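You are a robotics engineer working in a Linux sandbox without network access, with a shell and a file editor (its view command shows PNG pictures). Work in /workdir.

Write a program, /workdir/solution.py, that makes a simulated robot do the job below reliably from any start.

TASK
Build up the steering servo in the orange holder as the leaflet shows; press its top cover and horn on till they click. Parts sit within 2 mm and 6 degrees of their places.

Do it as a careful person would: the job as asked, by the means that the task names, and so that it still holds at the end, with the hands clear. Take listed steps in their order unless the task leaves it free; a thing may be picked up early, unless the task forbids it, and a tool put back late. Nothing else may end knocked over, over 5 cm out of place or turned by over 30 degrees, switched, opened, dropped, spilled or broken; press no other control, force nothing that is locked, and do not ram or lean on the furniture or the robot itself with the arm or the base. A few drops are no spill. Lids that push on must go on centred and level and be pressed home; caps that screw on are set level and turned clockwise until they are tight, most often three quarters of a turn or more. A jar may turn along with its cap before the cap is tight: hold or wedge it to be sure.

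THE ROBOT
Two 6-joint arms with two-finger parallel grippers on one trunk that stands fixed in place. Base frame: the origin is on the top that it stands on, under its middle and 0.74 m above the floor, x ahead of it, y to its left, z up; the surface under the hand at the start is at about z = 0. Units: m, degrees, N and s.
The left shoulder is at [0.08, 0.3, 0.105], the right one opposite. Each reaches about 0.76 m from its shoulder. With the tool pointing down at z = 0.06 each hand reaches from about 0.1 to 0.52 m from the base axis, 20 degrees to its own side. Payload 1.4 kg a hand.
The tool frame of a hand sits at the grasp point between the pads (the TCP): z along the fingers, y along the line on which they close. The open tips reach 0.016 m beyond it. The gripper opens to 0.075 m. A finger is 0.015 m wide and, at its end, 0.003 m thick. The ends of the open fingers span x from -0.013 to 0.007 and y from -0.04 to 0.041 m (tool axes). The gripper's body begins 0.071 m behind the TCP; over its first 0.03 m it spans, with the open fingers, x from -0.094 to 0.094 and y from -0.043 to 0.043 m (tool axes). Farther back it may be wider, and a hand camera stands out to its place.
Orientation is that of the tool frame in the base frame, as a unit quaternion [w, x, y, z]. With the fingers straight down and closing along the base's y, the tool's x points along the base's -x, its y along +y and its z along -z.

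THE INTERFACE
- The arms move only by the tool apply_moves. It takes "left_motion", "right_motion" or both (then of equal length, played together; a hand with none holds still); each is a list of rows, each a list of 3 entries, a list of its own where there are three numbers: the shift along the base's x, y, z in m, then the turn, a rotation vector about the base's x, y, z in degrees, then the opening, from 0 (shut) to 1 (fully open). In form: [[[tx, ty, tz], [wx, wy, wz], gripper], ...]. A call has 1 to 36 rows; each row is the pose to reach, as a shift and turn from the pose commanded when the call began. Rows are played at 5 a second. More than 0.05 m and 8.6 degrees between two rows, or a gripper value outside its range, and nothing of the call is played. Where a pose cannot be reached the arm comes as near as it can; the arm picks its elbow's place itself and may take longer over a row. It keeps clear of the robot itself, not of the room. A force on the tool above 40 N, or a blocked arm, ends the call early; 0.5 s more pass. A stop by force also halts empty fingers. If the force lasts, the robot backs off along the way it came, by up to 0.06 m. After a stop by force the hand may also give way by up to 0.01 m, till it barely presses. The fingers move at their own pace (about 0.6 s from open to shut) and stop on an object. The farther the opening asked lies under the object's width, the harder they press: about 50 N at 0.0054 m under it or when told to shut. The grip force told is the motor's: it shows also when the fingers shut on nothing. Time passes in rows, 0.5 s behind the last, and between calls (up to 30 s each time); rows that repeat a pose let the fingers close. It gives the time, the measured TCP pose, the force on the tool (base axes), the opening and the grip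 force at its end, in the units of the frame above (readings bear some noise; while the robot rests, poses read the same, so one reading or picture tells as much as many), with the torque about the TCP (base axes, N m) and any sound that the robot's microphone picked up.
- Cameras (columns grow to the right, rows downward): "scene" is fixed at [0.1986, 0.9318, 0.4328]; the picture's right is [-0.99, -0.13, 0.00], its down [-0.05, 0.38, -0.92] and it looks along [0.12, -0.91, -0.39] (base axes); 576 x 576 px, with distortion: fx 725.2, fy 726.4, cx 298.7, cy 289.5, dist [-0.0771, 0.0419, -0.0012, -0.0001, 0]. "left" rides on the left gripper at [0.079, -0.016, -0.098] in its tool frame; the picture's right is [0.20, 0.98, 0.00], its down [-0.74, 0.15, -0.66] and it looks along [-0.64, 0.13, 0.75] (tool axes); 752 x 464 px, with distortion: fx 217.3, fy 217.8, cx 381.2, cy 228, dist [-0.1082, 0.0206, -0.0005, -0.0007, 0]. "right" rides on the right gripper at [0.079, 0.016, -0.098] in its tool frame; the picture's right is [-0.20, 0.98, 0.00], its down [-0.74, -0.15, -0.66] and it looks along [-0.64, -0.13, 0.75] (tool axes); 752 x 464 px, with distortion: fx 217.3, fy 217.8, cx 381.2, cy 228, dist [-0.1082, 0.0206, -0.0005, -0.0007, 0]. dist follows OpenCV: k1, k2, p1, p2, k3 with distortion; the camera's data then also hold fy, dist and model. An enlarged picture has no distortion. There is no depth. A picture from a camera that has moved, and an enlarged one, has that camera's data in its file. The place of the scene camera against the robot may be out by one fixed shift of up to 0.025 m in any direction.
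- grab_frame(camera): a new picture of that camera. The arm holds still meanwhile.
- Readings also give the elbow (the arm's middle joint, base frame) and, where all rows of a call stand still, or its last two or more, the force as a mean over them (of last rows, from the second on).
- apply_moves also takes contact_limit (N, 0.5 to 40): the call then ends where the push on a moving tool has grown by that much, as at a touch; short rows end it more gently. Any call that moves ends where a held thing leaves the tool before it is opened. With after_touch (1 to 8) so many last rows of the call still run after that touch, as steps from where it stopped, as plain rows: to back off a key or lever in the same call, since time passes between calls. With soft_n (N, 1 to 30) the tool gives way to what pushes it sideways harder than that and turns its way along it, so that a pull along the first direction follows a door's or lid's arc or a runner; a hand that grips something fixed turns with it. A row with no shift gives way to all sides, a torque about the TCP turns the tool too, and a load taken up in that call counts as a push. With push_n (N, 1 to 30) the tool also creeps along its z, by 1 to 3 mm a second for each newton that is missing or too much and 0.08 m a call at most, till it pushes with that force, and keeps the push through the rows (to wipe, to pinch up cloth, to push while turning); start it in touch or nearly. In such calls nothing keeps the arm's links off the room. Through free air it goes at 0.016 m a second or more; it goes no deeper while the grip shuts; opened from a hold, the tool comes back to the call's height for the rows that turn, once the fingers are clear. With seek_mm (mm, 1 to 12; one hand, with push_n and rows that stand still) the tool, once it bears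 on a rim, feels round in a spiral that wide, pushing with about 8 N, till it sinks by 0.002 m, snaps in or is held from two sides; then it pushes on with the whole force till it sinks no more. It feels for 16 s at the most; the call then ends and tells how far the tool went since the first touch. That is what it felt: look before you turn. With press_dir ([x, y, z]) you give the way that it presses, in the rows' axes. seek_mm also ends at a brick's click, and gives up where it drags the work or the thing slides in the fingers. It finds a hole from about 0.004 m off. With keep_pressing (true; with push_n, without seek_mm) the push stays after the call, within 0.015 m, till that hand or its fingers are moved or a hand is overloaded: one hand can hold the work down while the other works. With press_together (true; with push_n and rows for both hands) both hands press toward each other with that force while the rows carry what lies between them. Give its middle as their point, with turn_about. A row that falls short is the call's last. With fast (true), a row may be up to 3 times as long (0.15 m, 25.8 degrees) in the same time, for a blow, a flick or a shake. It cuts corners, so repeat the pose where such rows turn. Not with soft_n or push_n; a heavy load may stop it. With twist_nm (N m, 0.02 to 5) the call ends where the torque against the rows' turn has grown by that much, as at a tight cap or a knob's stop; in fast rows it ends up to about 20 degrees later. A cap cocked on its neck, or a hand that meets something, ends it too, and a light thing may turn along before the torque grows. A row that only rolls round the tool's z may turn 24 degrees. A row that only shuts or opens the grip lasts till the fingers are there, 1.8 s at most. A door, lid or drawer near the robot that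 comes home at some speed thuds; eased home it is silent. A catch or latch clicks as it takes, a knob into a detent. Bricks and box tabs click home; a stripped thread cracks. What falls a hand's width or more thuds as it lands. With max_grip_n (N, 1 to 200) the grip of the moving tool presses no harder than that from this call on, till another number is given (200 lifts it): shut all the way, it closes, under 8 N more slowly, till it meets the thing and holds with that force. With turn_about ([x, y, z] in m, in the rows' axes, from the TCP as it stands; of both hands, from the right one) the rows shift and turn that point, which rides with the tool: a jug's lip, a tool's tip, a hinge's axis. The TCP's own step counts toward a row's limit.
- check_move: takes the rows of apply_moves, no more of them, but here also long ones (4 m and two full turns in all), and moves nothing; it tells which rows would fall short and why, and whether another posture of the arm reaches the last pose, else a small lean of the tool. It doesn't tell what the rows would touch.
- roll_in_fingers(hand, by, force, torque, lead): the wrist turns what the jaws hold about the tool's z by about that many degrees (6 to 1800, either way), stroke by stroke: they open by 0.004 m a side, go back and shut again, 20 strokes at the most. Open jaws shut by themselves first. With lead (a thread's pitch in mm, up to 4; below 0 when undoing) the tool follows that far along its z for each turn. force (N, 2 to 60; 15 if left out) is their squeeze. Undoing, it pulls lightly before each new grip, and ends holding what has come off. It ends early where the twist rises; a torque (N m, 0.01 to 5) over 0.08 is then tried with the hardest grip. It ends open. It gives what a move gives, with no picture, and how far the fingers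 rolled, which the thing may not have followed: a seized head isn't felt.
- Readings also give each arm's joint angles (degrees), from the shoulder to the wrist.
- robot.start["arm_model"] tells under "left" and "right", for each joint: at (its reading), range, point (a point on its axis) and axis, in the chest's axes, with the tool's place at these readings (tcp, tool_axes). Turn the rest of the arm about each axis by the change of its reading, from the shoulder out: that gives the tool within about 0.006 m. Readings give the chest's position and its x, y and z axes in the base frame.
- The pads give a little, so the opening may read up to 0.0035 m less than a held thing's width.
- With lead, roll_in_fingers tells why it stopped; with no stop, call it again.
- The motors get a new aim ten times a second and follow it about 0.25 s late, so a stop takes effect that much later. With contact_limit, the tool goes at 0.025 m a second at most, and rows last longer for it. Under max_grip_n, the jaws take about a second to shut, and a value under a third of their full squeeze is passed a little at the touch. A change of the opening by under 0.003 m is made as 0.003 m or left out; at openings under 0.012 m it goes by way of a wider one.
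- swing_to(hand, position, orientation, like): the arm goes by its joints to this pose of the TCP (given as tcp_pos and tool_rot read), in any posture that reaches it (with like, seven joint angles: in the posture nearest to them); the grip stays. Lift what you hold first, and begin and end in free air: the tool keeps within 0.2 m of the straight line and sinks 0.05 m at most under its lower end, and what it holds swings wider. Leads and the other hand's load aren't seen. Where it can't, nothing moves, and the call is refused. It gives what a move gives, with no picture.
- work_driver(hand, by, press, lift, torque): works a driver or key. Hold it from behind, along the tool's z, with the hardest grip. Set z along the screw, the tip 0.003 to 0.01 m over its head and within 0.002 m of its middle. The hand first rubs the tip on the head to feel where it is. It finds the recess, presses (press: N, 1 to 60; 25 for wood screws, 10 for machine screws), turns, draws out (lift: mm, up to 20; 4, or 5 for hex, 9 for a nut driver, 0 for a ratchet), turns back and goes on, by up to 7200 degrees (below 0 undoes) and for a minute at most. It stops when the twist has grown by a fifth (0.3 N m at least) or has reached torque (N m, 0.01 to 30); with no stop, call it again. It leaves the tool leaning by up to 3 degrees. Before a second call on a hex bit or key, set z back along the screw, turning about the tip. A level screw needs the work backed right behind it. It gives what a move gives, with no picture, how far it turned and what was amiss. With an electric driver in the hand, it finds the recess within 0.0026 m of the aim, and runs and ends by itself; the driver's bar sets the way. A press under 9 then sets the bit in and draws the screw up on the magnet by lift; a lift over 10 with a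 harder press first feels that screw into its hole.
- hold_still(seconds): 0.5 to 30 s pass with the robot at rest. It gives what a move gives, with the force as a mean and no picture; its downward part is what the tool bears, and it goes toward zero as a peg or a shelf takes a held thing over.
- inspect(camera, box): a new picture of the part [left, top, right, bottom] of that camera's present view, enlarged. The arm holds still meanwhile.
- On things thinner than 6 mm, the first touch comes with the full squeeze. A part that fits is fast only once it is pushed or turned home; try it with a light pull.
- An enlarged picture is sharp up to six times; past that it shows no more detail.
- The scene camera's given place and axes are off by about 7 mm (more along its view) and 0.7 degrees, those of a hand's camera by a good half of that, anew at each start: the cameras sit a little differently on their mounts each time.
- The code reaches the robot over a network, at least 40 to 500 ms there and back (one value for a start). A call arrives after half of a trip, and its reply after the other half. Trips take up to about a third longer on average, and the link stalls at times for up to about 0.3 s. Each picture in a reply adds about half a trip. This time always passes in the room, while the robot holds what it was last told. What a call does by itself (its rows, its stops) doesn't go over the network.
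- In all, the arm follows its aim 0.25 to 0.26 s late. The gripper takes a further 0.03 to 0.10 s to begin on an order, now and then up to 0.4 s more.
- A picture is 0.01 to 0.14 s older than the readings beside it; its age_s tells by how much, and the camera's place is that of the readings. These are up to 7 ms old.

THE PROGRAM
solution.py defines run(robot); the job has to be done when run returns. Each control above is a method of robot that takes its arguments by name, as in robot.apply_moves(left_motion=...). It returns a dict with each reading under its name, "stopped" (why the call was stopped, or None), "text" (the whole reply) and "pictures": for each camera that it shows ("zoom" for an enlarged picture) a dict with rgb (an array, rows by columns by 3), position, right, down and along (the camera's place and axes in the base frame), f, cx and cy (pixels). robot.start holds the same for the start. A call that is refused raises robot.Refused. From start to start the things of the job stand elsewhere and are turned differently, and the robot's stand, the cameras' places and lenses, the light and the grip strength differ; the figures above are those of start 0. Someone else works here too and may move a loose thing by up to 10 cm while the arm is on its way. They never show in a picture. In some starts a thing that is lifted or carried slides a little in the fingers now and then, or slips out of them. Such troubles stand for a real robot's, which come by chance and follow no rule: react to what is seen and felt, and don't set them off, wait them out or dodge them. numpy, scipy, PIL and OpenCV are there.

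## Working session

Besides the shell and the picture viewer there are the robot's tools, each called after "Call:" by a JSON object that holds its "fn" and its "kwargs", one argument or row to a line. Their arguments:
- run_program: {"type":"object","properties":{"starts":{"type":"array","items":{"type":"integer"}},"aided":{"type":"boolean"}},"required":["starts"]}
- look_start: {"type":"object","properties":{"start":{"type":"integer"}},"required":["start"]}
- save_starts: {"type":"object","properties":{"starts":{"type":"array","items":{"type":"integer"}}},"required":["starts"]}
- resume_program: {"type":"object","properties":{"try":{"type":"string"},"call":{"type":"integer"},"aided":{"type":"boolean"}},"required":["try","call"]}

Start 0 reads:
time: 0.0
left_tcp_pos: [0.3976, 0.2973, 0.1105]
left_tool_rot: [-0.01, 0.0, 1.0, -0.001]
left_contact_force: [-0.4, 0.0, -0.1]
left_ft_torque: [0.01, -0.01, 0.05]
left_opening: 0.0751
left_finger_force: 0.1
left_joint angles: [0.4, 25.7, 0.0, 76.5, 79.0, 89.9, 0.4]
left_elbow: [0.1941, 0.2991, 0.3429]
right_tcp_pos: [0.3062, -0.2977, 0.1259]
right_tool_rot: [-0.011, 0.001, 1.0, 0.001]
right_contact_force: [-0.4, -0.4, -0.4]
right_ft_torque: [-0.02, 0.03, 0.0]
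right_opening: 0.0751
right_finger_force: 0.1
right_joint angles: [0.4, 5.1, 0.0, 99.4, 76.9, 89.9, 0.5]
right_elbow: [0.1028, -0.3, 0.3682]
chest position: [-0.0, -0.0, 0.105]
chest axes: [[1.0, 0.0, 0.0], [0.0, 1.0, 0.0], [0.0, 0.0, 1.0]]
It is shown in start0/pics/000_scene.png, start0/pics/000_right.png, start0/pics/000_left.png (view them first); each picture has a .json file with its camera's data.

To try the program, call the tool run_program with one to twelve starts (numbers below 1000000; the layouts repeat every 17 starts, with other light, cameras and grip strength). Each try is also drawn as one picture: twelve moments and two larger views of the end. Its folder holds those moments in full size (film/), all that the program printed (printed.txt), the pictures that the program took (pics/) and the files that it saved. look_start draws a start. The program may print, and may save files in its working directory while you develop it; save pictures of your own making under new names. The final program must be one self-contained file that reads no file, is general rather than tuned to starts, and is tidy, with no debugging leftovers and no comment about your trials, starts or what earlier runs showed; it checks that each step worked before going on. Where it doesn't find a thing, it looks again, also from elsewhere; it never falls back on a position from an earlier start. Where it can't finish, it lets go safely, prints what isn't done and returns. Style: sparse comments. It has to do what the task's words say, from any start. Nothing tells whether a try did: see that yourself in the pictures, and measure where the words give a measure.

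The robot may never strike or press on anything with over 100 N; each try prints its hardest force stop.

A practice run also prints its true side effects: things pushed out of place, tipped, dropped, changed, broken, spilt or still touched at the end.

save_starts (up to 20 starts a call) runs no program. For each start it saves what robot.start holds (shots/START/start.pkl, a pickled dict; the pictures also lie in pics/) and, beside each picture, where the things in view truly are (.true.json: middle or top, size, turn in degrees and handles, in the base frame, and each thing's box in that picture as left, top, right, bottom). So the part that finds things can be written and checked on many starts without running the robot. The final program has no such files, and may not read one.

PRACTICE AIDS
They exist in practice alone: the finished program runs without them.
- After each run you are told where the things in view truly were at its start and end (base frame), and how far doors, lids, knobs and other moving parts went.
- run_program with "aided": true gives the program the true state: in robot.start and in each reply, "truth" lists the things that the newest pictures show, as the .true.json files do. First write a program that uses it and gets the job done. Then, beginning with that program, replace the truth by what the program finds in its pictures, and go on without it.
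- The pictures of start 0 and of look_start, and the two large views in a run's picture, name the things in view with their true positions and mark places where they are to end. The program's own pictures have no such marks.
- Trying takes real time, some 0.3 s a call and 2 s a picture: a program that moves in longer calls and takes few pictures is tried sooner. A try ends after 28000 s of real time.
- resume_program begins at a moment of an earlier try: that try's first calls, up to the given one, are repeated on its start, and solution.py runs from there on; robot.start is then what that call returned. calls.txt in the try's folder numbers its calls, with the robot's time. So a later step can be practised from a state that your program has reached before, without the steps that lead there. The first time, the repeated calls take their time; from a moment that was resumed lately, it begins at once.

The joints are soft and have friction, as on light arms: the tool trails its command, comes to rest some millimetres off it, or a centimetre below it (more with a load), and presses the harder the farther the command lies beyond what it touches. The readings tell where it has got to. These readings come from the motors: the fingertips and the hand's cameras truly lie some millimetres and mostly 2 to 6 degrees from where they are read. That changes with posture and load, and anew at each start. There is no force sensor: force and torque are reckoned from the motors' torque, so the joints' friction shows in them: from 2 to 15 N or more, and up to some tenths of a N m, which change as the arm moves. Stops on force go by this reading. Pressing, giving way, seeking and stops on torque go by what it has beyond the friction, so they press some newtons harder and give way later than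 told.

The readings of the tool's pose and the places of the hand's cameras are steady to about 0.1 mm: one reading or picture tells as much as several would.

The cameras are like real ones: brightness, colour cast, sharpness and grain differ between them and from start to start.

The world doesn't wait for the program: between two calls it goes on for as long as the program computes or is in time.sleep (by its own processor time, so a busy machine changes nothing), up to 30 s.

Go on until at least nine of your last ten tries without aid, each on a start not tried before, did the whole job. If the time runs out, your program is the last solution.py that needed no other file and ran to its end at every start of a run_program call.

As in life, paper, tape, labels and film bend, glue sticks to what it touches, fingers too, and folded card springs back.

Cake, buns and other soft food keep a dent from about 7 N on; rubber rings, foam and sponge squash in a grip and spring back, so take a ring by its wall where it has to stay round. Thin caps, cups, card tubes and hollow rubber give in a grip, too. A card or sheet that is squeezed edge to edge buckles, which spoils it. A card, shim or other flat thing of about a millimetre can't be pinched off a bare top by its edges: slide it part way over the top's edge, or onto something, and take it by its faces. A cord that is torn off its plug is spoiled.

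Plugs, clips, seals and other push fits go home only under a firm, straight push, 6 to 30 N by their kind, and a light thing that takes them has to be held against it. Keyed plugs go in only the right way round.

```bash
cd /workdir; ls -laR . | head -50; for f in start0/pics/*.json; do echo $f; cat $f; echo; done; nproc; python3 -c "import cv2, numpy, scipy; print(cv2.__version__, numpy.__version__, scipy.__version__)"
```

```text
.:
total 16
drwxr-xr-x  4 agent agent 4096 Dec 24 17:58 .
drwxr-xr-x 22 root  root  4096 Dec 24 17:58 ..
drwxr-xr-x  2 agent agent 4096 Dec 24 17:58 pics
drwxr-xr-x  3 agent agent 4096 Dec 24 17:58 start0

./pics:
total 8
drwxr-xr-x 2 agent agent 4096 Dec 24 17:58 .
drwxr-xr-x 4 agent agent 4096 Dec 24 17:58 ..

./start0:
total 12
drwxr-xr-x 3 agent agent 4096 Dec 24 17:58 .
drwxr-xr-x 4 agent agent 4096 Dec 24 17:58 ..
drwxr-xr-x 2 agent agent 4096 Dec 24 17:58 pics

./start0/pics:
total 1340
drwxr-xr-x 2 agent agent   4096 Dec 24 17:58 .
drwxr-xr-x 3 agent agent   4096 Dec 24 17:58 ..
-rw-r--r-- 1 agent agent    276 Jan  1  1970 000_left.json
-rw-r--r-- 1 agent agent 456967 Jan  1  1970 000_left.png
-rw-r--r-- 1 agent agent    280 Jan  1  1970 000_right.json
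-rw-r--r-- 1 agent agent 410383 Jan  1  1970 000_right.png
-rw-r--r-- 1 agent agent    279 Jan  1  1970 000_scene.json
-rw-r--r-- 1 agent agent 477389 Jan  1  1970 000_scene.png
start0/pics/000_left.json
{"position": [0.3211, 0.2818, 0.21], "right": [-0.2015, 0.9795, 0.0019], "down": [0.7513, 0.1533, 0.6419], "along": [0.6284, 0.1308, -0.7668], "f": 217.3, "cx": 381.2, "cy": 228.0, "fy": 217.8, "dist": [-0.1082, 0.0206, -0.0005, -0.0007, 0], "model": "radial", "age_s": 0.031}
start0/pics/000_right.json
{"position": [0.2291, -0.2807, 0.2254], "right": [0.2063, 0.9785, -0.0029], "down": [0.7515, -0.1565, 0.641], "along": [0.6267, -0.1345, -0.7675], "f": 217.3, "cx": 381.2, "cy": 228.0, "fy": 217.8, "dist": [-0.1082, 0.0206, -0.0005, -0.0007, 0], "model": "radial", "age_s": 0.044}
start0/pics/000_scene.json
{"position": [0.1986, 0.9318, 0.4328], "right": [-0.9912, -0.1326, 0.0], "down": [-0.0511, 0.3823, -0.9226], "along": [0.1223, -0.9145, -0.3857], "f": 725.2, "cx": 298.7, "cy": 289.5, "fy": 726.4, "dist": [-0.0771, 0.0419, -0.0012, -0.0001, 0], "model": "radial", "age_s": 0.022}
2
4.12.0 2.3.5 1.16.1
```

View /workdir/start0/pics/000_scene.png

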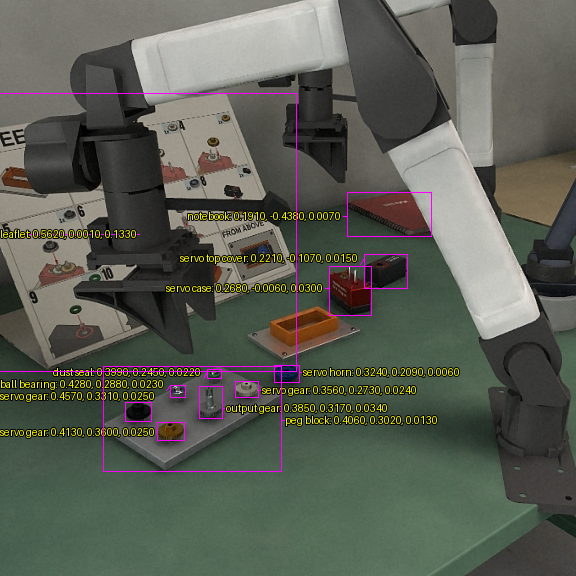

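View /workdir/start0/pics/000_left.png

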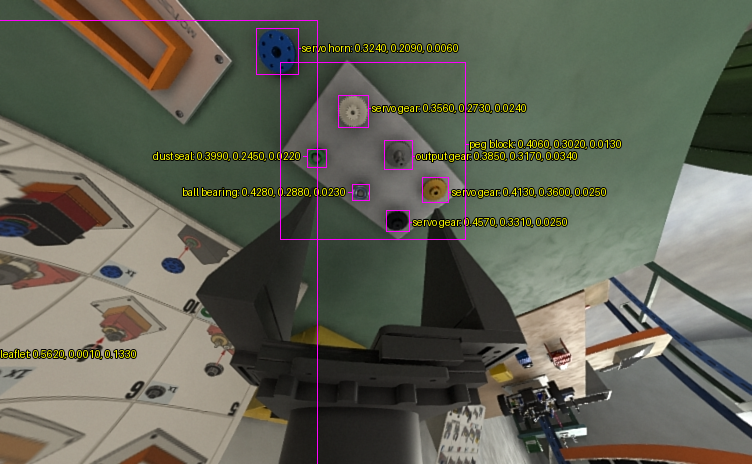

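View /workdir/start0/pics/000_right.png

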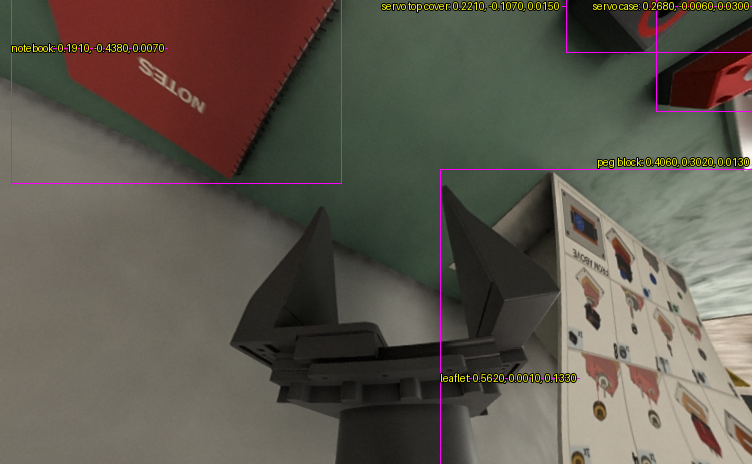

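Call:
{"fn": "save_starts", "kwargs": {
  "starts": [0,1,2,3,4,5,6,7,8,9,10,11,12,13,14,15,16]
}}

```text
shots/0: start.pkl, pics/000_scene.true.json, pics/000_right.true.json, pics/000_left.true.json
shots/1: start.pkl, pics/000_scene.true.json, pics/000_right.true.json, pics/000_left.true.json
shots/2: start.pkl, pics/000_scene.true.json, pics/000_right.true.json, pics/000_left.true.json
shots/3: start.pkl, pics/000_scene.true.json, pics/000_right.true.json, pics/000_left.true.json
shots/4: start.pkl, pics/000_scene.true.json, pics/000_right.true.json, pics/000_left.true.json
shots/5: start.pkl, pics/000_scene.true.json, pics/000_right.true.json, pics/000_left.true.json
shots/6: start.pkl, pics/000_scene.true.json, pics/000_right.true.json, pics/000_left.true.json
shots/7: start.pkl, pics/000_scene.true.json, pics/000_right.true.json, pics/000_left.true.json
shots/8: start.pkl, pics/000_scene.true.json, pics/000_right.true.json, pics/000_left.true.json
shots/9: start.pkl, pics/000_scene.true.json, pics/000_right.true.json, pics/000_left.true.json
shots/10: start.pkl, pics/000_scene.true.json, pics/000_right.true.json, pics/000_left.true.json
shots/11: start.pkl, pics/000_scene.true.json, pics/000_right.true.json, pics/000_left.true.json
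shots/12: start.pkl, pics/000_scene.true.json, pics/000_right.true.json, pics/000_left.true.json
shots/13: start.pkl, pics/000_scene.true.json, pics/000_right.true.json, pics/000_left.true.json
shots/14: start.pkl, pics/000_scene.true.json, pics/000_right.true.json, pics/000_left.true.json
shots/15: start.pkl, pics/000_scene.true.json, pics/000_right.true.json, pics/000_left.true.json
shots/16: start.pkl, pics/000_scene.true.json, pics/000_right.true.json, pics/000_left.true.json
```

```bash
cd /workdir; cat shots/0/pics/000_scene.true.json; echo; ls shots/0/pics; python3 -c "
import pickle
d=pickle.load(open('shots/0/start.pkl','rb'))
for k,v in d.items():
    if k=='pictures':
        for c,p in v.items():
            print(c,{a:(b if a!='rgb' else b.shape) for a,b in p.items()})
    else: print(k,repr(v))
"
```

```text
{"time_s": 0.0, "things": [{"name": "servo case", "centre": [0.268, -0.006, 0.03], "size": [0.066, 0.032, 0.059], "yaw": 123.0, "tilt": 0, "foot_top_z": [0.0, 0.059], "box": [329, 266, 371, 315]}, {"name": "servo gear", "centre": [0.356, 0.273, 0.024], "size": [0.022, 0.022, 0.009], "yaw": -123.0, "tilt": 0, "foot_top_z": [0.02, 0.029], "box": [235, 381, 258, 397]}, {"name": "servo gear", "centre": [0.413, 0.36, 0.025], "size": [0.023, 0.023, 0.009], "yaw": -123.0, "tilt": 0, "foot_top_z": [0.02, 0.029], "box": [157, 422, 184, 440]}, {"name": "servo gear", "centre": [0.457, 0.331, 0.025], "size": [0.023, 0.023, 0.01], "yaw": -123.0, "tilt": 0, "foot_top_z": [0.02, 0.03], "box": [125, 402, 151, 421]}, {"name": "output gear", "centre": [0.385, 0.317, 0.034], "size": [0.022, 0.022, 0.027], "yaw": -123.0, "tilt": 0, "foot_top_z": [0.02, 0.047], "box": [199, 386, 222, 418]}, {"name": "ball bearing", "centre": [0.428, 0.288, 0.023], "size": [0.016, 0.016, 0.005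], "yaw": -123.0, "tilt": 0, "foot_top_z": [0.02, 0.025], "box": [170, 385, 185, 397]}, {"name": "dust seal", "centre": [0.399, 0.245, 0.022], "size": [0.016, 0.016, 0.004], "yaw": -123.0, "tilt": 0, "foot_top_z": [0.02, 0.024], "box": [207, 369, 221, 378]}, {"name": "servo top cover", "centre": [0.221, -0.107, 0.015], "size": [0.084, 0.032, 0.029], "yaw": 56.0, "tilt": 0, "foot_top_z": [0.0, 0.029], "box": [364, 254, 407, 288]}, {"name": "servo horn", "centre": [0.324, 0.209, 0.006], "size": [0.028, 0.028, 0.011], "yaw": -69.0, "tilt": 0, "foot_top_z": [0.0, 0.011], "box": [274, 365, 299, 382]}, {"name": "peg block", "centre": [0.406, 0.302, 0.013], "size": [0.16, 0.1, 0.025], "yaw": -123.0, "tilt": 0, "foot_top_z": [0.0, 0.025], "box": [103, 366, 281, 471]}, {"name": "notebook", "centre": [0.191, -0.438, 0.007], "size": [0.155, 0.21, 0.013], "yaw": -143.0, "tilt": 0, "foot_top_z": [0.0, 0.013], "box": [347, 192, 431, 236]}, {"name": "leaflet", "centre": [0.562, 0.001, 0.133], "size": [0.42, 0.193, 0.265], "yaw": -126.0, "tilt": 0, "foot_top_z": [0.0, 0.265], "box": [-3, 93, 296, 371]}]}
000_left.json
000_left.png
000_left.true.json
000_right.json
000_right.png
000_right.true.json
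000_scene.json
000_scene.png
000_scene.true.json
stopped None
text 'time: 0.0\nleft_tcp_pos: [0.3976, 0.2973, 0.1105]\nleft_tool_rot: [-0.01, 0.0, 1.0, -0.001]\nleft_contact_force: [-0.4, 0.0, -0.1]\nleft_ft_torque: [0.01, -0.01, 0.05]\nleft_opening: 0.0751\nleft_finger_force: 0.1\nleft_joint angles: [0.4, 25.7, 0.0, 76.5, 79.0, 89.9, 0.4]\nleft_elbow: [0.1941, 0.2991, 0.3429]\nright_tcp_pos: [0.3062, -0.2977, 0.1259]\nright_tool_rot: [-0.011, 0.001, 1.0, 0.001]\nright_contact_force: [-0.4, -0.4, -0.4]\nright_ft_torque: [-0.02, 0.03, 0.0]\nright_opening: 0.0751\nright_finger_force: 0.1\nright_joint angles: [0.4, 5.1, 0.0, 99.4, 76.9, 89.9, 0.5]\nright_elbow: [0.1028, -0.3, 0.3682]\nchest position: [-0.0, -0.0, 0.105]\nchest axes: [[1.0, 0.0, 0.0], [0.0, 1.0, 0.0], [0.0, 0.0, 1.0]]'
time 0.0
left_tcp_pos [0.3976, 0.2973, 0.1105]
left_tool_rot [-0.01, 0.0, 1.0, -0.001]
left_contact_force [-0.4, 0.0, -0.1]
left_ft_torque [0.01, -0.01, 0.05]
left_opening 0.0751
left_finger_force 0.1
left_joint angles [0.4, 25.7, 0.0, 76.5, 79.0, 89.9, 0.4]
left_elbow [0.1941, 0.2991, 0.3429]
right_tcp_pos [0.3062, -0.2977, 0.1259]
right_tool_rot [-0.011, 0.001, 1.0, 0.001]
right_contact_force [-0.4, -0.4, -0.4]
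right_ft_torque [-0.02, 0.03, 0.0]
right_opening 0.0751
right_finger_force 0.1
right_joint angles [0.4, 5.1, 0.0, 99.4, 76.9, 89.9, 0.5]
right_elbow [0.1028, -0.3, 0.3682]
chest position [-0.0, -0.0, 0.105]
chest axes [[1.0, 0.0, 0.0], [0.0, 1.0, 0.0], [0.0, 0.0, 1.0]]
scene {'position': array([0.1986, 0.9318, 0.4328]), 'right': array([-0.9912, -0.1326,  0.    ]), 'down': array([-0.0511,  0.3823, -0.9226]), 'along': array([ 0.1223, -0.9145, -0.3857]), 'f': 725.2, 'cx': 298.7, 'cy': 289.5, 'fy': 726.4, 'dist': array([-0.0771,  0.0419, -0.0012, -0.0001,  0.    ]), 'model': 'radial', 'age_s': 0.022, 'rgb': (576, 576, 3)}
right {'position': array([ 0.2291, -0.2807,  0.2254]), 'right': array([ 0.2063,  0.9785, -0.0029]), 'down': array([ 0.7515, -0.1565,  0.641 ]), 'along': array([ 0.6267, -0.1345, -0.7675]), 'f': 217.3, 'cx': 381.2, 'cy': 228.0, 'fy': 217.8, 'dist': array([-0.1082,  0.0206, -0.0005, -0.0007,  0.    ]), 'model': 'radial', 'age_s': 0.044, 'rgb': (464, 752, 3)}
left {'position': array([0.3211, 0.2818, 0.21  ]), 'right': array([-0.2015,  0.9795,  0.0019]), 'down': array([0.7513, 0.1533, 0.6419]), 'along': array([ 0.6284,  0.1308, -0.7668]), 'f': 217.3, 'cx': 381.2, 'cy': 228.0, 'fy': 217.8, 'dist': array([-0.1082,  0.0206, -0.0005, -0.0007,  0.    ]), 'model': 'radial', 'age_s': 0.031, 'rgb': (464, 752, 3)}
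arm_model {'left': {'at': [0.35, 25.7, 0.0, 76.5, 79.01, 89.88, 0.36], 'range': [[-148.0, 173.0], [-88.0, 118.0], [0.0, 0.0], [2.0, 175.0], [-88.0, 88.0], [2.0, 178.0], [-118.0, 118.0]], 'point': [[0.06, 0.3, -0.0409], [0.08, 0.2999, 0.0], [0.08, 0.2999, 0.0], [0.1945, 0.2991, 0.2379], [0.4466, 0.2976, 0.2448], [0.4845, 0.2974, 0.17], [0.4443, 0.2976, 0.1356]], 'axis': [[0.0, 0.0, -1.0], [0.0062, 1.0, 0.0], [0.0, 0.0, 0.0], [0.0062, 1.0, 0.0], [0.0062, 1.0, 0.0], [0.9998, -0.0062, -0.021], [0.021, 0.002, 0.9998]], 'slides': [False, False, False, False, False, False, False], 'tcp': [0.3976, 0.2973, 0.0055], 'tool_axes': [[-0.9998, -0.0001, 0.021], [-0.0001, 1.0, -0.002], [-0.021, -0.002, -0.9998]]}, 'right': {'at': [0.38, 5.07, 0.0, 99.36, 76.86, 89.89, 0.49], 'range': [[-148.0, 173.0], [-88.0, 118.0], [0.0, 0.0], [2.0, 175.0], [-88.0, 88.0], [2.0, 178.0], [-118.0, 118.0]], 'point': [[0.06, -0.3, -0.0409], [0.08, -0.2998, 0.0], [0.08, -0.2998, 0.0], [0.1033, -0.2997, 0.263], [0.3555, -0.298, 0.26], [0.3934, -0.2978, 0.1852], [0.3531, -0.298, 0.1508]], 'axis': [[0.0, 0.0, 1.0], [-0.0067, 1.0, 0.0], [0.0, 0.0, 0.0], [-0.0067, 1.0, 0.0], [-0.0067, 1.0, 0.0], [-0.9997, -0.0067, 0.0225], [-0.0225, 0.0017, -0.9997]], 'slides': [False, False, False, False, False, False, False], 'tcp': [0.3061, -0.2977, 0.0208], 'tool_axes': [[-0.9997, 0.0019, 0.0225], [0.0019, 1.0, 0.0017], [-0.0225, 0.0017, -0.9997]]}}
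```

```bash
cd /workdir; python3 -c "
from PIL import Image
ims=[Image.open(f'shots/{i}/pics/000_scene.png') for i in range(17)]
for k in range(2):
    W=Image.new('RGB',(576*3,576*3))
    for j,im in enumerate(ims[k*9:k*9+9]):
        W.paste(im,((j%3)*576,(j//3)*576))
    W.save(f'pics/scenes{k}.png')
"
```

```text
(no output)
```

View /workdir/pics/scenes0.png

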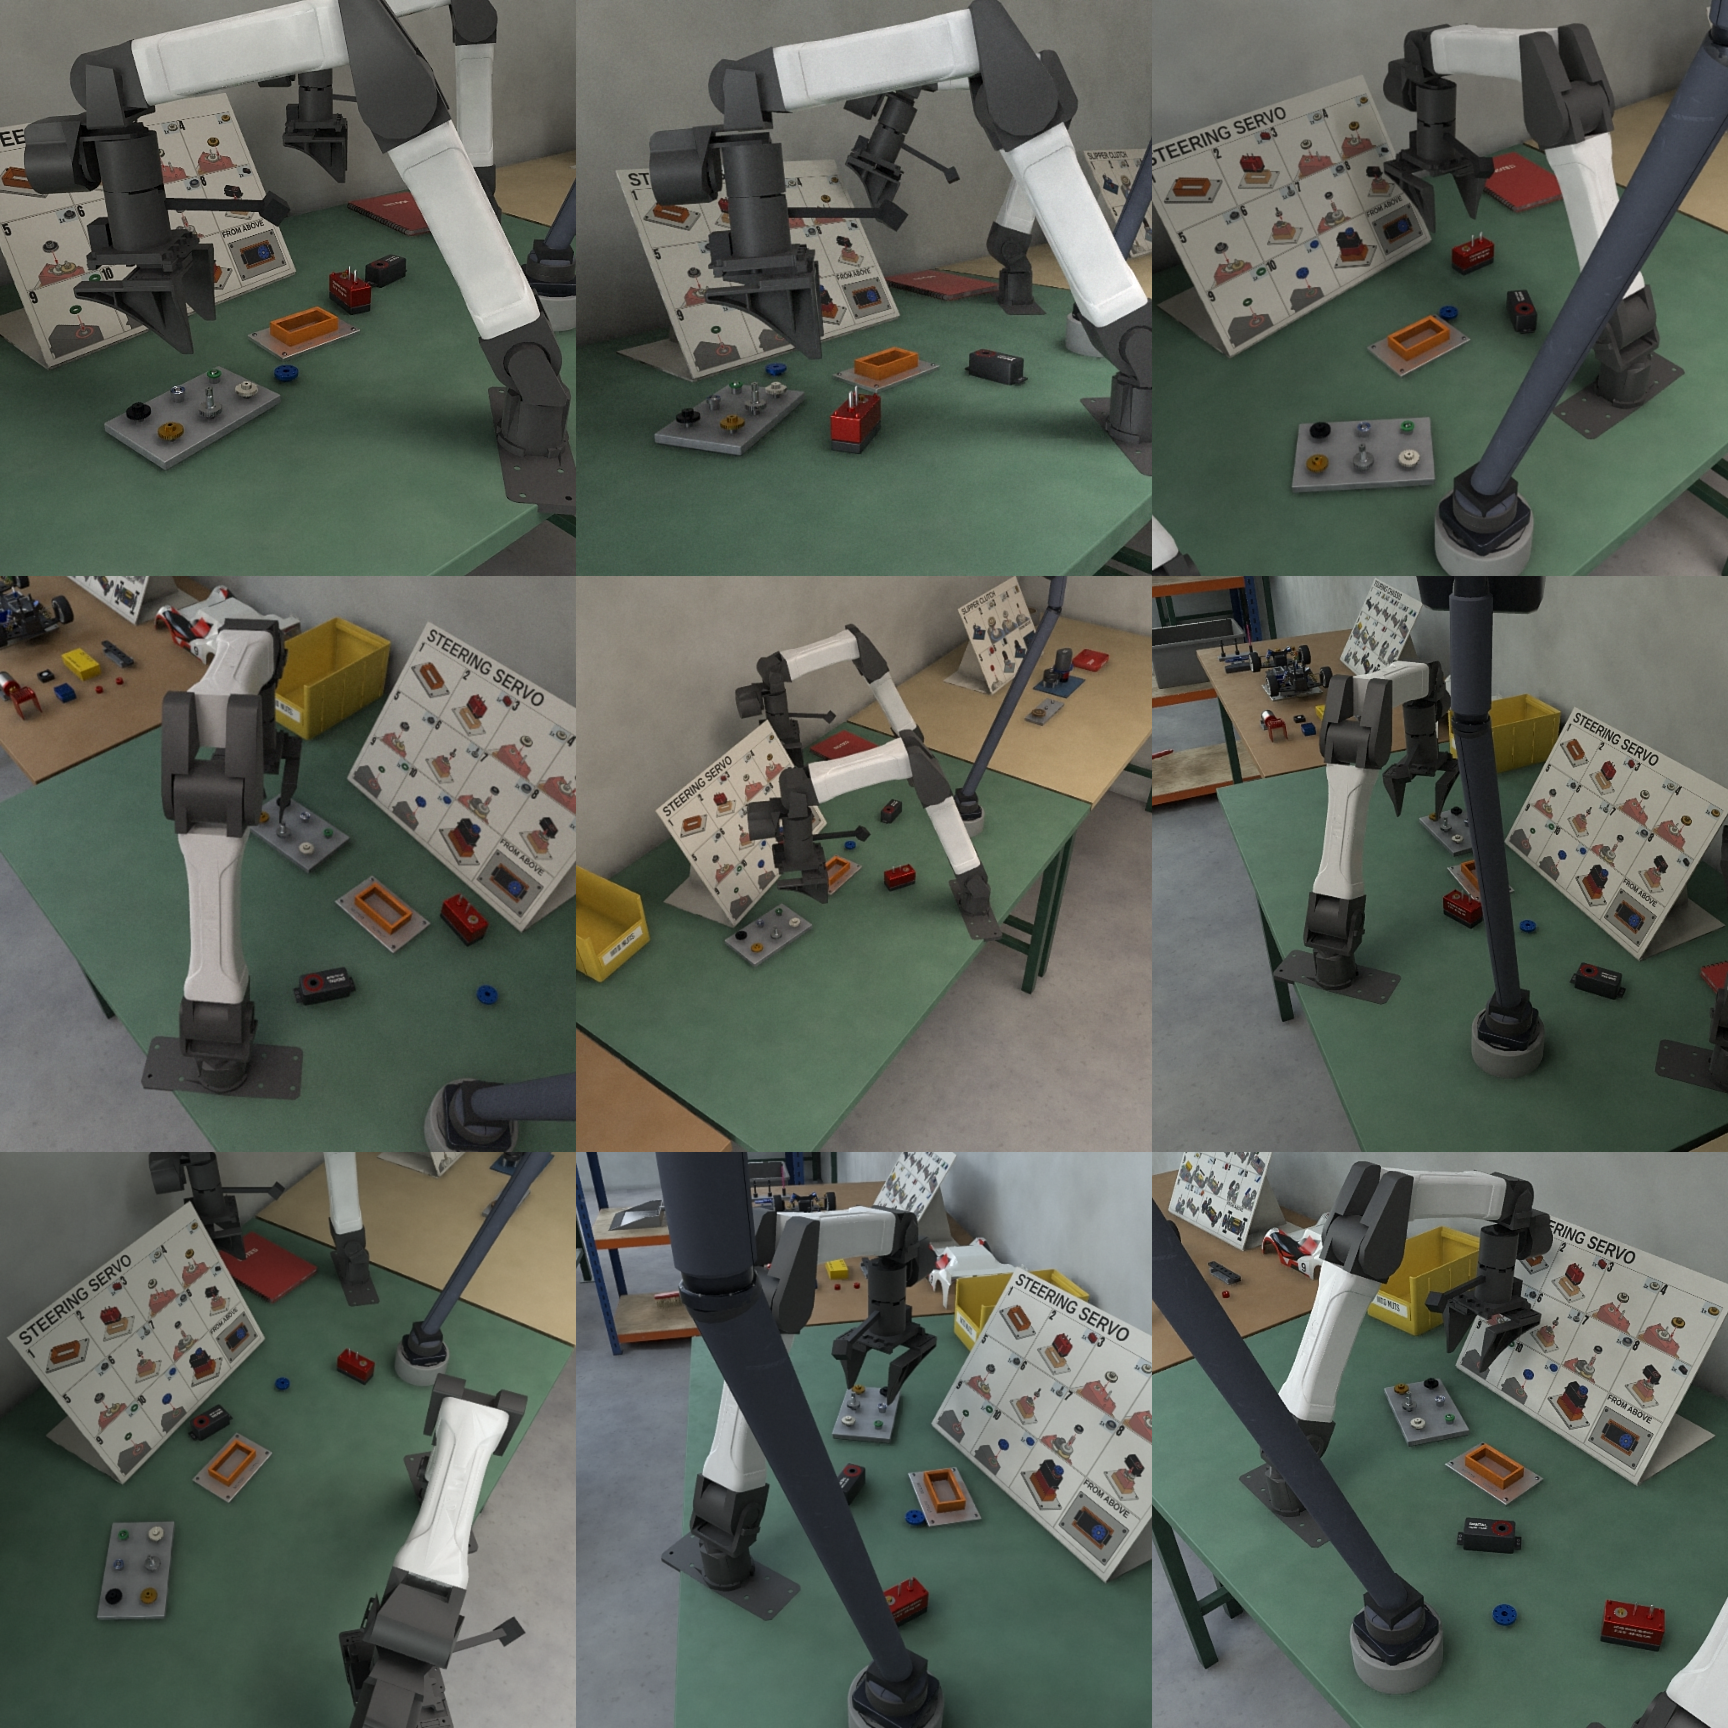

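View /workdir/pics/scenes1.png

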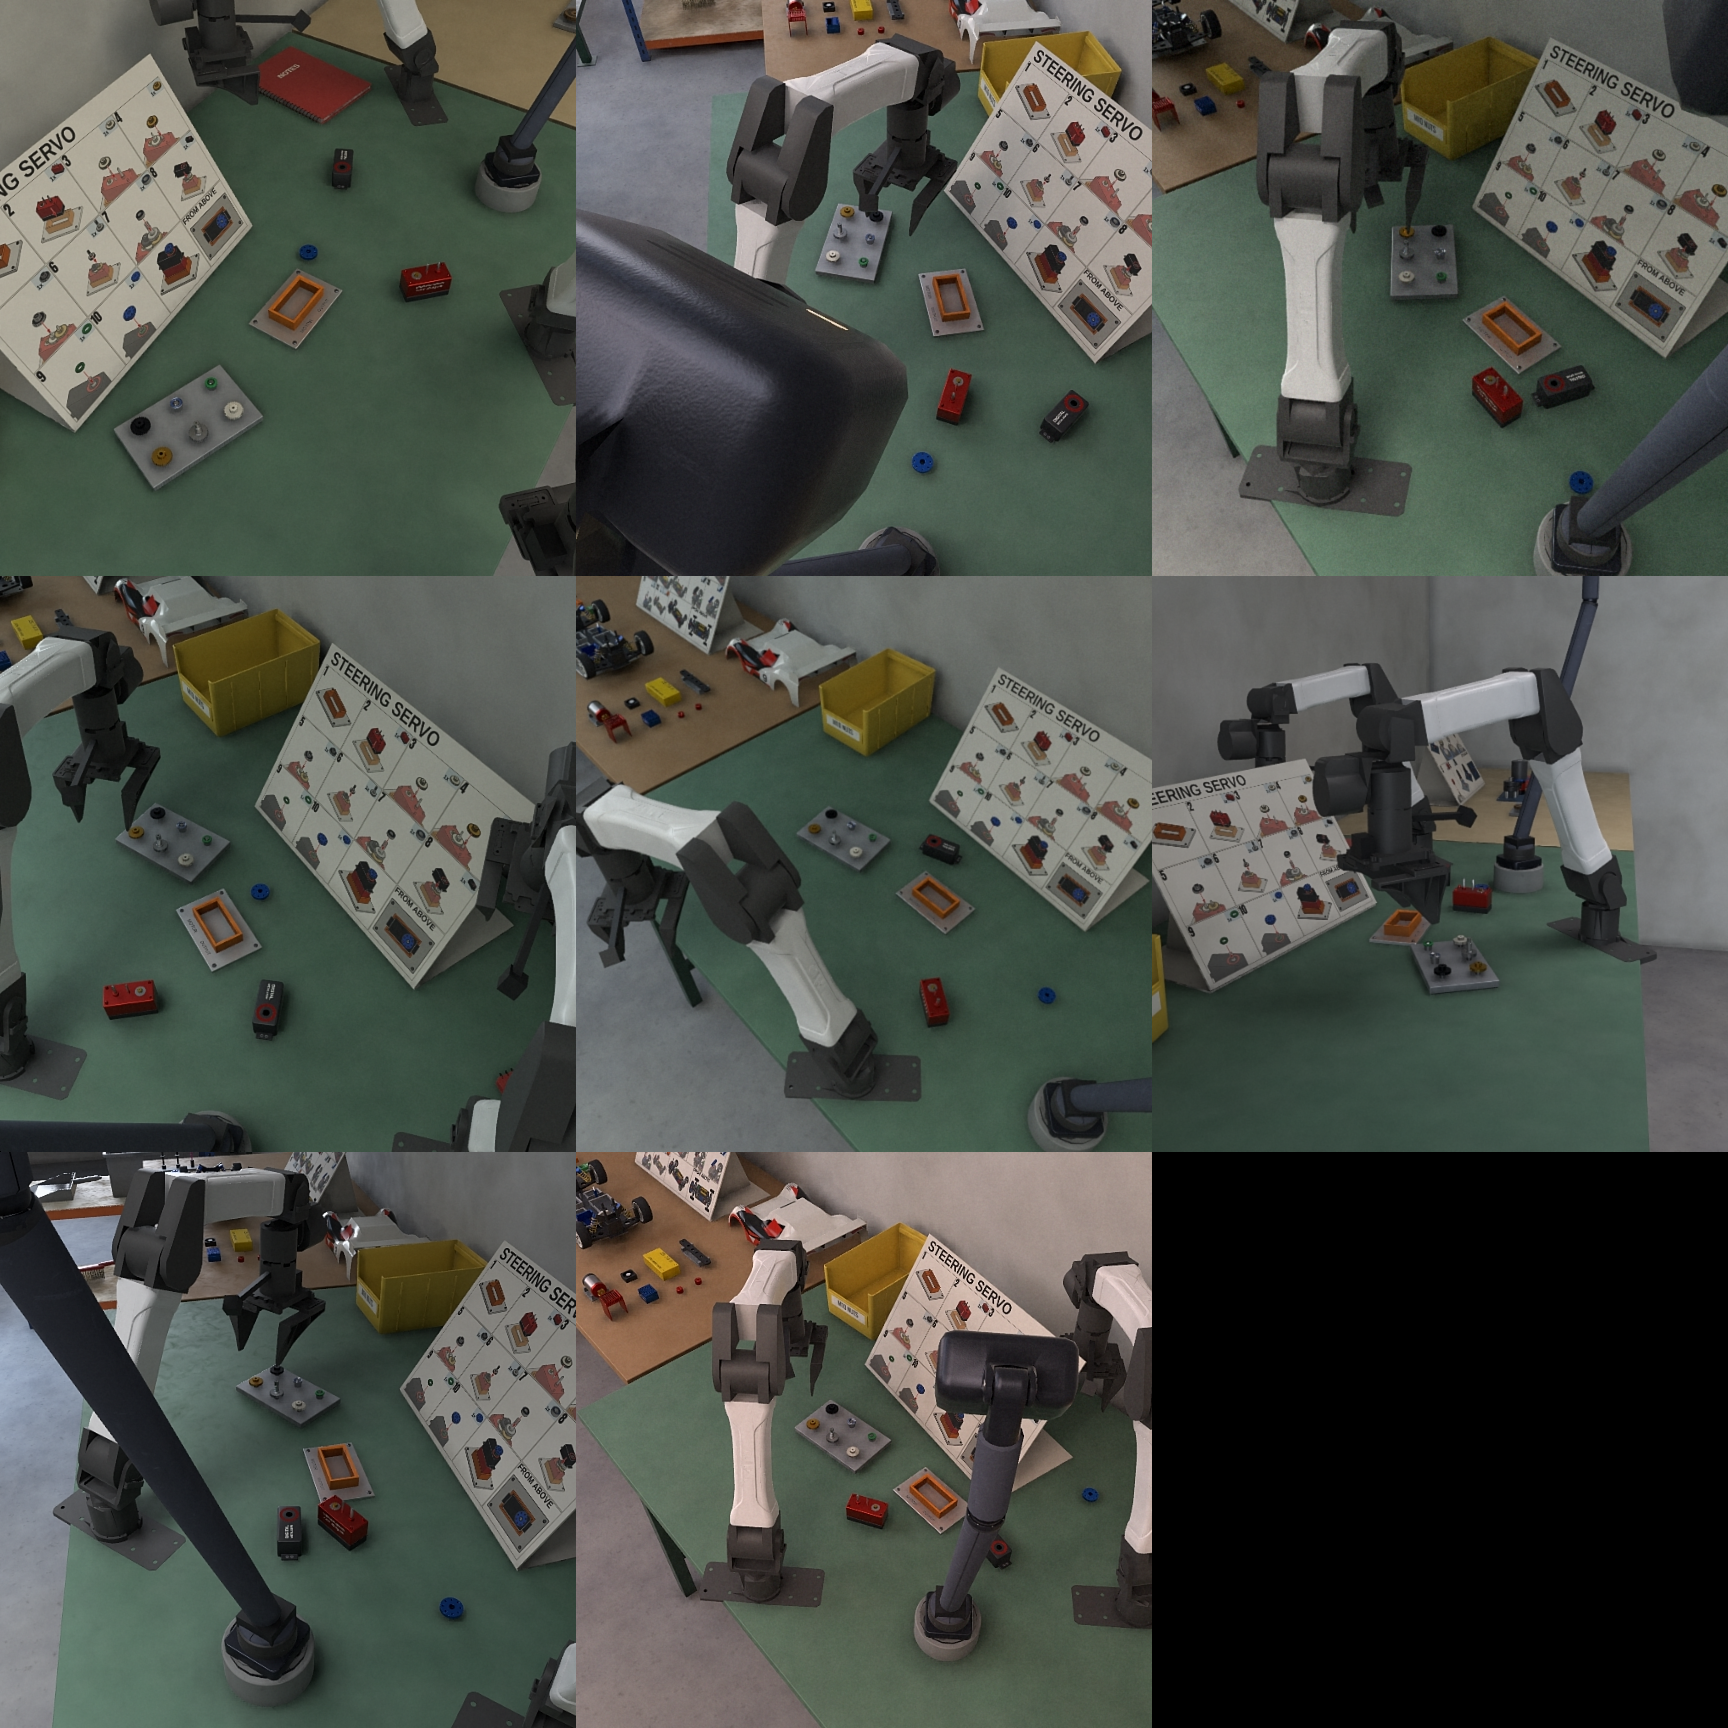

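```bash
cd /workdir; cat > tr.py <<'E'
import json,pickle
for s in range(17):
    T={}
    for c in ['scene','left','right']:
        for t in json.load(open(f'shots/{s}/pics/000_{c}.true.json'))['things']:
            T[(t['name'],tuple(t['centre']))]=t
    d=pickle.load(open(f'shots/{s}/start.pkl','rb'))
    print('==',s,d['left_tcp_pos'],d['right_tcp_pos'],d['pictures']['scene']['position'],d['arm_model']['left']['point'][0])
    print('   '+'; '.join(f"{t['name']} {t['centre'][0]:.3f},{t['centre'][1]:.3f} {t['yaw']:.0f}" for t in T.values() if 'gear' not in t['name'] and t['name'] not in('dust seal','ball bearing')))
E
python3 tr.py
```

```text
== 0 [0.3976, 0.2973, 0.1105] [0.3062, -0.2977, 0.1259] [0.1986 0.9318 0.4328] [0.06, 0.3, -0.0409]
   servo case 0.268,-0.006 123; servo top cover 0.221,-0.107 56; servo horn 0.324,0.209 -69; peg block 0.406,0.302 -123; notebook 0.191,-0.438 -143; leaflet 0.562,0.001 -126
== 1 [0.3983, 0.297, 0.113] [0.3095, -0.2977, 0.1839] [0.3508 0.9767 0.3191] [0.06, 0.3, -0.0409]
   servo case 0.358,0.303 70; servo top cover 0.178,0.117 -44; servo horn 0.464,0.093 -31; peg block 0.492,0.250 -109; notebook 0.191,-0.438 -143; leaflet 0.496,-0.098 -132
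== 2 [0.3964, 0.297, 0.114] [0.3977, -0.2972, 0.1209] [-0.3369  0.3455  0.6589] [0.06, 0.3, -0.0409]
   servo case 0.416,-0.355 -92; servo top cover 0.260,-0.313 149; servo horn 0.331,-0.232 -75; parts bin 0.605,0.315 -86; leaflet 0.579,-0.127 -81; peg block 0.181,0.024 -125; thumb nut 0.320,0.665 -90; notebook 0.595,-0.625 -98; thumb nut 0.270,0.665 -90; white body shell 0.605,0.671 90
== 3 [0.3976, 0.2971, 0.1237] [0.3049, -0.2978, 0.1269] [-0.2492  0.1734  0.7701] [0.06, 0.3, -0.0409]
   servo case 0.303,-0.019 35; servo top cover 0.180,0.179 107; servo horn 0.185,-0.043 -156; peg block 0.477,0.245 -130; notebook 0.191,-0.438 -143; leaflet 0.521,-0.047 -140
== 4 [0.3951, 0.297, 0.1148] [0.3883, -0.2204, 0.1207] [0.4906 1.4242 1.1102] [0.06, 0.3, -0.0409]
   servo case 0.207,0.192 15; servo top cover 0.172,-0.079 51; servo horn 0.298,0.036 21; peg block 0.515,0.309 -144; notebook 0.226,-0.403 -143; leaflet 0.543,0.045 -126
== 5 [0.3975, 0.297, 0.1246] [0.3056, -0.3, 0.1262] [-0.6847 -0.1814  0.7788] [0.06, 0.3, -0.0409]
   servo case 0.271,0.162 -113; servo top cover 0.171,-0.094 84; servo horn 0.275,0.046 101; notebook 0.262,-0.368 -143; peg block 0.541,0.271 -132; leaflet 0.465,-0.055 -132
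== 6 [0.2043, 0.6218, 0.1174] [0.3076, -0.297, 0.1242] [0.3954 0.7956 0.8839] [0.06, 0.3, -0.0409]
   servo case 0.129,-0.008 -47; servo top cover 0.418,0.073 28; servo horn 0.273,-0.001 103; notebook 0.262,-0.368 -143; leaflet 0.501,-0.047 -134
== 7 [0.3955, 0.2971, 0.1193] [0.3057, -0.2974, 0.1259] [-0.3247 -0.1958  0.6633] [0.06, 0.3, -0.0409]
   servo case 0.125,0.073 -23; servo top cover 0.285,0.264 10; servo horn 0.283,0.143 -164; peg block 0.475,0.355 -155; notebook 0.226,-0.403 -143; leaflet 0.500,0.014 -117
== 8 [0.3979, 0.2973, 0.1019] [0.3979, -0.2973, 0.1205] [-0.2811 -0.3915  0.6676] [0.06, 0.3, -0.0409]
   servo case 0.208,-0.164 -57; servo top cover 0.199,0.052 -50; servo horn 0.122,-0.047 -65; peg block 0.336,0.330 -116; leaflet 0.548,0.182 -95; notebook 0.595,-0.325 -98; parts bin 0.605,0.615 -86
== 9 [0.1879, 0.6277, 0.1134] [0.3878, -0.2208, 0.1217] [0.516  0.801  0.8187] [0.06, 0.3, -0.0409]
   servo case 0.201,0.176 -179; servo top cover 0.254,-0.100 72; servo horn 0.350,0.073 66; notebook 0.262,-0.368 -143; leaflet 0.635,0.088 -132
== 10 [0.3961, 0.2968, 0.1134] [0.3886, -0.2202, 0.1204] [-0.1479 -0.0874  0.8169] [0.06, 0.3, -0.0409]
   servo case 0.241,0.071 -163; servo top cover 0.311,-0.068 -10; servo horn 0.139,0.055 -147; peg block 0.398,0.368 -155; notebook 0.262,-0.368 -143; leaflet 0.596,0.083 -115
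== 11 [0.3967, 0.2969, 0.1186] [0.3056, -0.2972, 0.1259] [-0.3302  0.1041  0.7495] [0.06, 0.3, -0.0409]
   servo case 0.194,0.109 -138; servo top cover 0.226,0.024 118; servo horn 0.093,0.000 -55; peg block 0.448,0.246 -170; notebook 0.191,-0.438 -143; leaflet 0.516,-0.032 -134
== 12 [0.3973, 0.2965, 0.1075] [0.3091, -0.2974, 0.1809] [-0.1996 -0.1573  0.8379] [0.06, 0.3, -0.0409]
   servo case 0.170,0.169 114; servo top cover 0.209,-0.010 -173; servo horn 0.395,0.058 -177; peg block 0.458,0.224 -109; notebook 0.191,-0.438 -143; leaflet 0.501,-0.100 -132
== 13 [0.1883, 0.6279, 0.1177] [0.3067, -0.297, 0.1255] [-0.2988  0.2589  0.8864] [0.06, 0.3, -0.0409]
   servo case 0.176,0.180 -169; servo top cover 0.509,0.156 63; servo horn 0.199,-0.004 -51; notebook 0.262,-0.368 -143; leaflet 0.555,-0.034 -141
== 14 [0.3962, 0.2968, 0.1206] [0.3895, -0.2206, 0.1268] [0.8522 1.115  0.4585] [0.06, 0.3, -0.0409]
   servo case 0.160,0.072 -50; servo top cover 0.115,-0.106 -124; servo horn 0.084,-0.009 39; peg block 0.330,0.273 -109; leaflet 0.527,-0.020 -149; notebook 0.191,-0.438 -143
== 15 [0.3985, 0.297, 0.1124] [0.3079, -0.2972, 0.1818] [-0.2971 -0.2389  0.6517] [0.06, 0.3, -0.0409]
   servo case 0.219,0.034 -107; servo top cover 0.171,0.088 34; servo horn 0.177,-0.143 24; peg block 0.443,0.273 -101; notebook 0.191,-0.438 -143; leaflet 0.495,-0.102 -133
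== 16 [0.3984, 0.2967, 0.113] [0.3884, -0.2206, 0.1209] [-0.5038  0.0555  1.0514] [0.06, 0.3, -0.0409]
   servo case 0.203,0.141 75; servo top cover 0.153,-0.072 -144; servo horn 0.274,-0.250 157; peg block 0.383,0.204 -127; leaflet 0.472,-0.025 -143; notebook 0.120,-0.509 -143; parts bin 0.792,0.148 -131
```

```bash
cd /workdir; cat shots/6/pics/000_scene.true.json; echo; cat shots/12/pics/000_scene.true.json; cat > solution.py <<'E'
def run(robot):
    r=robot.inspect(camera='scene',box=[250,50,570,420])
    print(r['text'])
    for b in ([290,70,400,180],[340,100,450,210],[380,150,490,260],[440,190,550,300],[260,140,370,250],[310,190,420,300],[380,240,490,350],[250,190,360,300],[300,250,410,360],[360,300,470,410],[110,220,230,340],[170,300,280,400],[90,370,180,460],[230,380,320,470]):
        r=robot.inspect(camera='scene',box=b)
    print({k:(v if k!='rgb' else v.shape) for k,v in r['pictures']['zoom'].items()})
    r=robot.inspect(camera='left',box=[280,60,460,240])
    print({k:(v if k!='rgb' else v.shape) for k,v in r['pictures']['zoom'].items()})
    print(r.keys())
    print([m for m in dir(robot) if not m.startswith('__')])
E
```

```text
{"time_s": 0.0, "things": [{"name": "servo case", "centre": [0.129, -0.008, 0.03], "size": [0.066, 0.032, 0.059], "yaw": -47.0, "tilt": 0, "foot_top_z": [0.0, 0.059], "box": [336, 196, 375, 234]}, {"name": "servo gear", "centre": [0.523, 0.288, 0.024], "size": [0.022, 0.022, 0.009], "yaw": -99.0, "tilt": 0, "foot_top_z": [0.02, 0.029], "box": [148, 374, 164, 389]}, {"name": "servo gear", "centre": [0.539, 0.391, 0.025], "size": [0.023, 0.023, 0.009], "yaw": -99.0, "tilt": 0, "foot_top_z": [0.02, 0.029], "box": [140, 435, 157, 452]}, {"name": "servo gear", "centre": [0.591, 0.383, 0.025], "size": [0.023, 0.023, 0.01], "yaw": -99.0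, "tilt": 0, "foot_top_z": [0.02, 0.03], "box": [105, 436, 123, 453]}, {"name": "output gear", "centre": [0.531, 0.34, 0.034], "size": [0.022, 0.022, 0.027], "yaw": -99.0, "tilt": 0, "foot_top_z": [0.02, 0.047], "box": [144, 402, 161, 419]}, {"name": "ball bearing", "centre": [0.583, 0.332, 0.023], "size": [0.016, 0.016, 0.005], "yaw": -99.0, "tilt": 0, "foot_top_z": [0.02, 0.025], "box": [113, 407, 124, 417]}, {"name": "dust seal", "centre": [0.575, 0.28, 0.022], "size": [0.016, 0.016, 0.004], "yaw": -99.0, "tilt": 0, "foot_top_z": [0.02, 0.024], "box": [118, 377, 129, 387]}, {"name": "servo top cover", "centre": [0.418, 0.073, 0.015], "size": [0.084, 0.032, 0.029], "yaw": 28.0, "tilt": 0, "foot_top_z": [0.0, 0.029], "box": [188, 253, 233, 289]}, {"name": "servo horn", "centre": [0.273, -0.001, 0.006], "size": [0.028, 0.028, 0.011], "yaw": 103.0, "tilt": 0, "foot_top_z": [0.0, 0.011], "box": [275, 225, 290, 238]}, {"name": "notebook", "centre": [0.262, -0.368, 0.007], "size": [0.155, 0.21, 0.013], "yaw": -143.0, "tilt": 0, "foot_top_z": [0.0, 0.013], "box": [217, 79, 317, 152]}, {"name": "leaflet", "centre": [0.501, -0.047, 0.133], "size": [0.42, 0.193, 0.265], "yaw": -134.0, "tilt": 0, "foot_top_z": [0.0, 0.265], "box": [7, 48, 265, 332]}]}
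{"time_s": 0.0, "things": [{"name": "servo case", "centre": [0.17, 0.169, 0.03], "size": [0.066, 0.032, 0.059], "yaw": 114.0, "tilt": 0, "foot_top_z": [0.0, 0.059], "box": [103, 403, 159, 444]}, {"name": "servo gear", "centre": [0.416, 0.184, 0.024], "size": [0.022, 0.022, 0.009], "yaw": -109.0, "tilt": 0, "foot_top_z": [0.02, 0.029], "box": [178, 278, 194, 290]}, {"name": "servo gear", "centre": [0.45, 0.282, 0.025], "size": [0.023, 0.023, 0.009], "yaw": -109.0, "tilt": 0, "foot_top_z": [0.02, 0.029], "box": [129, 250, 145, 263]}, {"name": "servo gear", "centre": [0.5, 0.265, 0.025], "size": [0.023, 0.023, 0.01], "yaw": -109.0, "tilt": 0, "foot_top_z": [0.02, 0.03], "box": [150, 231, 166, 244]}, {"name": "output gear", "centre": [0.433, 0.233, 0.034], "size": [0.022, 0.022, 0.027], "yaw": -109.0, "tilt": 0, "foot_top_z": [0.02, 0.047], "box": [153, 257, 168, 277]}, {"name": "ball bearing", "centre": [0.483, 0.216, 0.023], "size": [0.016, 0.016, 0.005], "yaw": -109.0, "tilt": 0, "foot_top_z": [0.02, 0.025], "box": [177, 245, 187, 254]}, {"name": "dust seal", "centre": [0.466, 0.167, 0.022], "size": [0.016, 0.016, 0.004], "yaw": -109.0, "tilt": 0, "foot_top_z": [0.02, 0.024], "box": [202, 259, 212, 267]}, {"name": "servo top cover", "centre": [0.209, -0.01, 0.015], "size": [0.084, 0.032, 0.029], "yaw": -173.0, "tilt": 0, "foot_top_z": [0.0, 0.029], "box": [252, 403, 284, 465]}, {"name": "servo horn", "centre": [0.395, 0.058, 0.006], "size": [0.028, 0.028, 0.011], "yaw": -177.0, "tilt": 0, "foot_top_z": [0.0, 0.011], "box": [251, 307, 270, 324]}, {"name": "peg block", "centre": [0.458, 0.224, 0.013], "size": [0.16, 0.1, 0.025], "yaw": -109.0, "tilt": 0, "foot_top_z": [0.0, 0.025], "box": [115, 227, 231, 309]}, {"name": "notebook", "centre": [0.191, -0.438, 0.007], "size":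 [0.155, 0.21, 0.013], "yaw": -143.0, "tilt": 0, "foot_top_z": [0.0, 0.013], "box": [496, 490, 599, 520]}, {"name": "leaflet", "centre": [0.501, -0.1, 0.133], "size": [0.42, 0.193, 0.265], "yaw": -132.0, "tilt": 0, "foot_top_z": [0.0, 0.265], "box": [255, 67, 535, 414]}]}
```

Call:
{"fn": "run_program", "kwargs": {
  "starts": [12],
  "aided": true
}}

```text
start 12: the program ran to its end; ended at 2 s after 16 calls; force stops 0; side effects: none; picture: runs/002_start12/film.png
truly, at the start (base frame, m): servo case middle [0.17, 0.169, 0.03], turned 114.0 degrees; servo gear middle [0.416, 0.184, 0.024], turned -109.0 degrees; servo gear middle [0.45, 0.282, 0.025], turned -109.0 degrees; servo gear middle [0.5, 0.265, 0.025], turned -109.0 degrees; output gear middle [0.433, 0.233, 0.034], turned -109.0 degrees; ball bearing middle [0.483, 0.216, 0.023], turned -109.0 degrees; dust seal middle [0.466, 0.167, 0.022], turned -109.0 degrees; servo top cover middle [0.209, -0.01, 0.015], turned -173.0 degrees; servo horn middle [0.395, 0.058, 0.006], turned -177.0 degrees; peg block middle [0.458, 0.224, 0.013], turned -109.0 degrees; notebook middle [0.191, -0.438, 0.007], turned -143.0 degrees; leaflet middle [0.501, -0.1, 0.133], turned -132.0 degrees
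truly, at the end (base frame, m): servo case middle [0.17, 0.169, 0.03], turned 114.0 degrees; servo gear middle [0.416, 0.184, 0.024], turned -109.0 degrees; servo gear middle [0.45, 0.282, 0.025], turned -109.0 degrees; servo gear middle [0.5, 0.265, 0.025], turned -109.0 degrees; output gear middle [0.433, 0.233, 0.034], turned -109.0 degrees; ball bearing middle [0.483, 0.216, 0.023], turned -109.0 degrees; dust seal middle [0.466, 0.167, 0.022], turned -109.0 degrees; servo top cover middle [0.209, -0.01, 0.015], turned -173.0 degrees; servo horn middle [0.395, 0.058, 0.006], turned -177.0 degrees; peg block middle [0.458, 0.224, 0.013], turned -109.0 degrees; notebook middle [0.191, -0.438, 0.007], turned -143.0 degrees; leaflet middle [0.501, -0.1, 0.133], turned -132.0 degrees
1.53 times; it has an f, cx and cy of its own
{'position': array([-0.1996, -0.1573,  0.8379]), 'right': array([ 0.2458, -0.9693,  0.    ]), 'down': array([-0.7511, -0.1905, -0.6321]), 'along': array([ 0.6127,  0.1554, -0.7749]), 'f': 4300.6, 'cx': 438.9, 'cy': -572.9, 'age_s': 0.071, 'rgb': (576, 576, 3)}
{'position': array([0.3199, 0.2804, 0.2069]), 'right': array([-0.2028,  0.9792, -0.0025]), 'down': array([0.752 , 0.1575, 0.6401]), 'along': array([ 0.6271,  0.1279, -0.7683]), 'f': 511.0, 'cx': 405.0, 'cy': 429.8, 'age_s': 0.034, 'rgb': (459, 752, 3)}
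dict_keys(['stopped', 'text', '2.35 times; it has an f, cx and cy of its own', 'truth', 'pictures'])
['Refused', '_answer', '_n', 'start']
```

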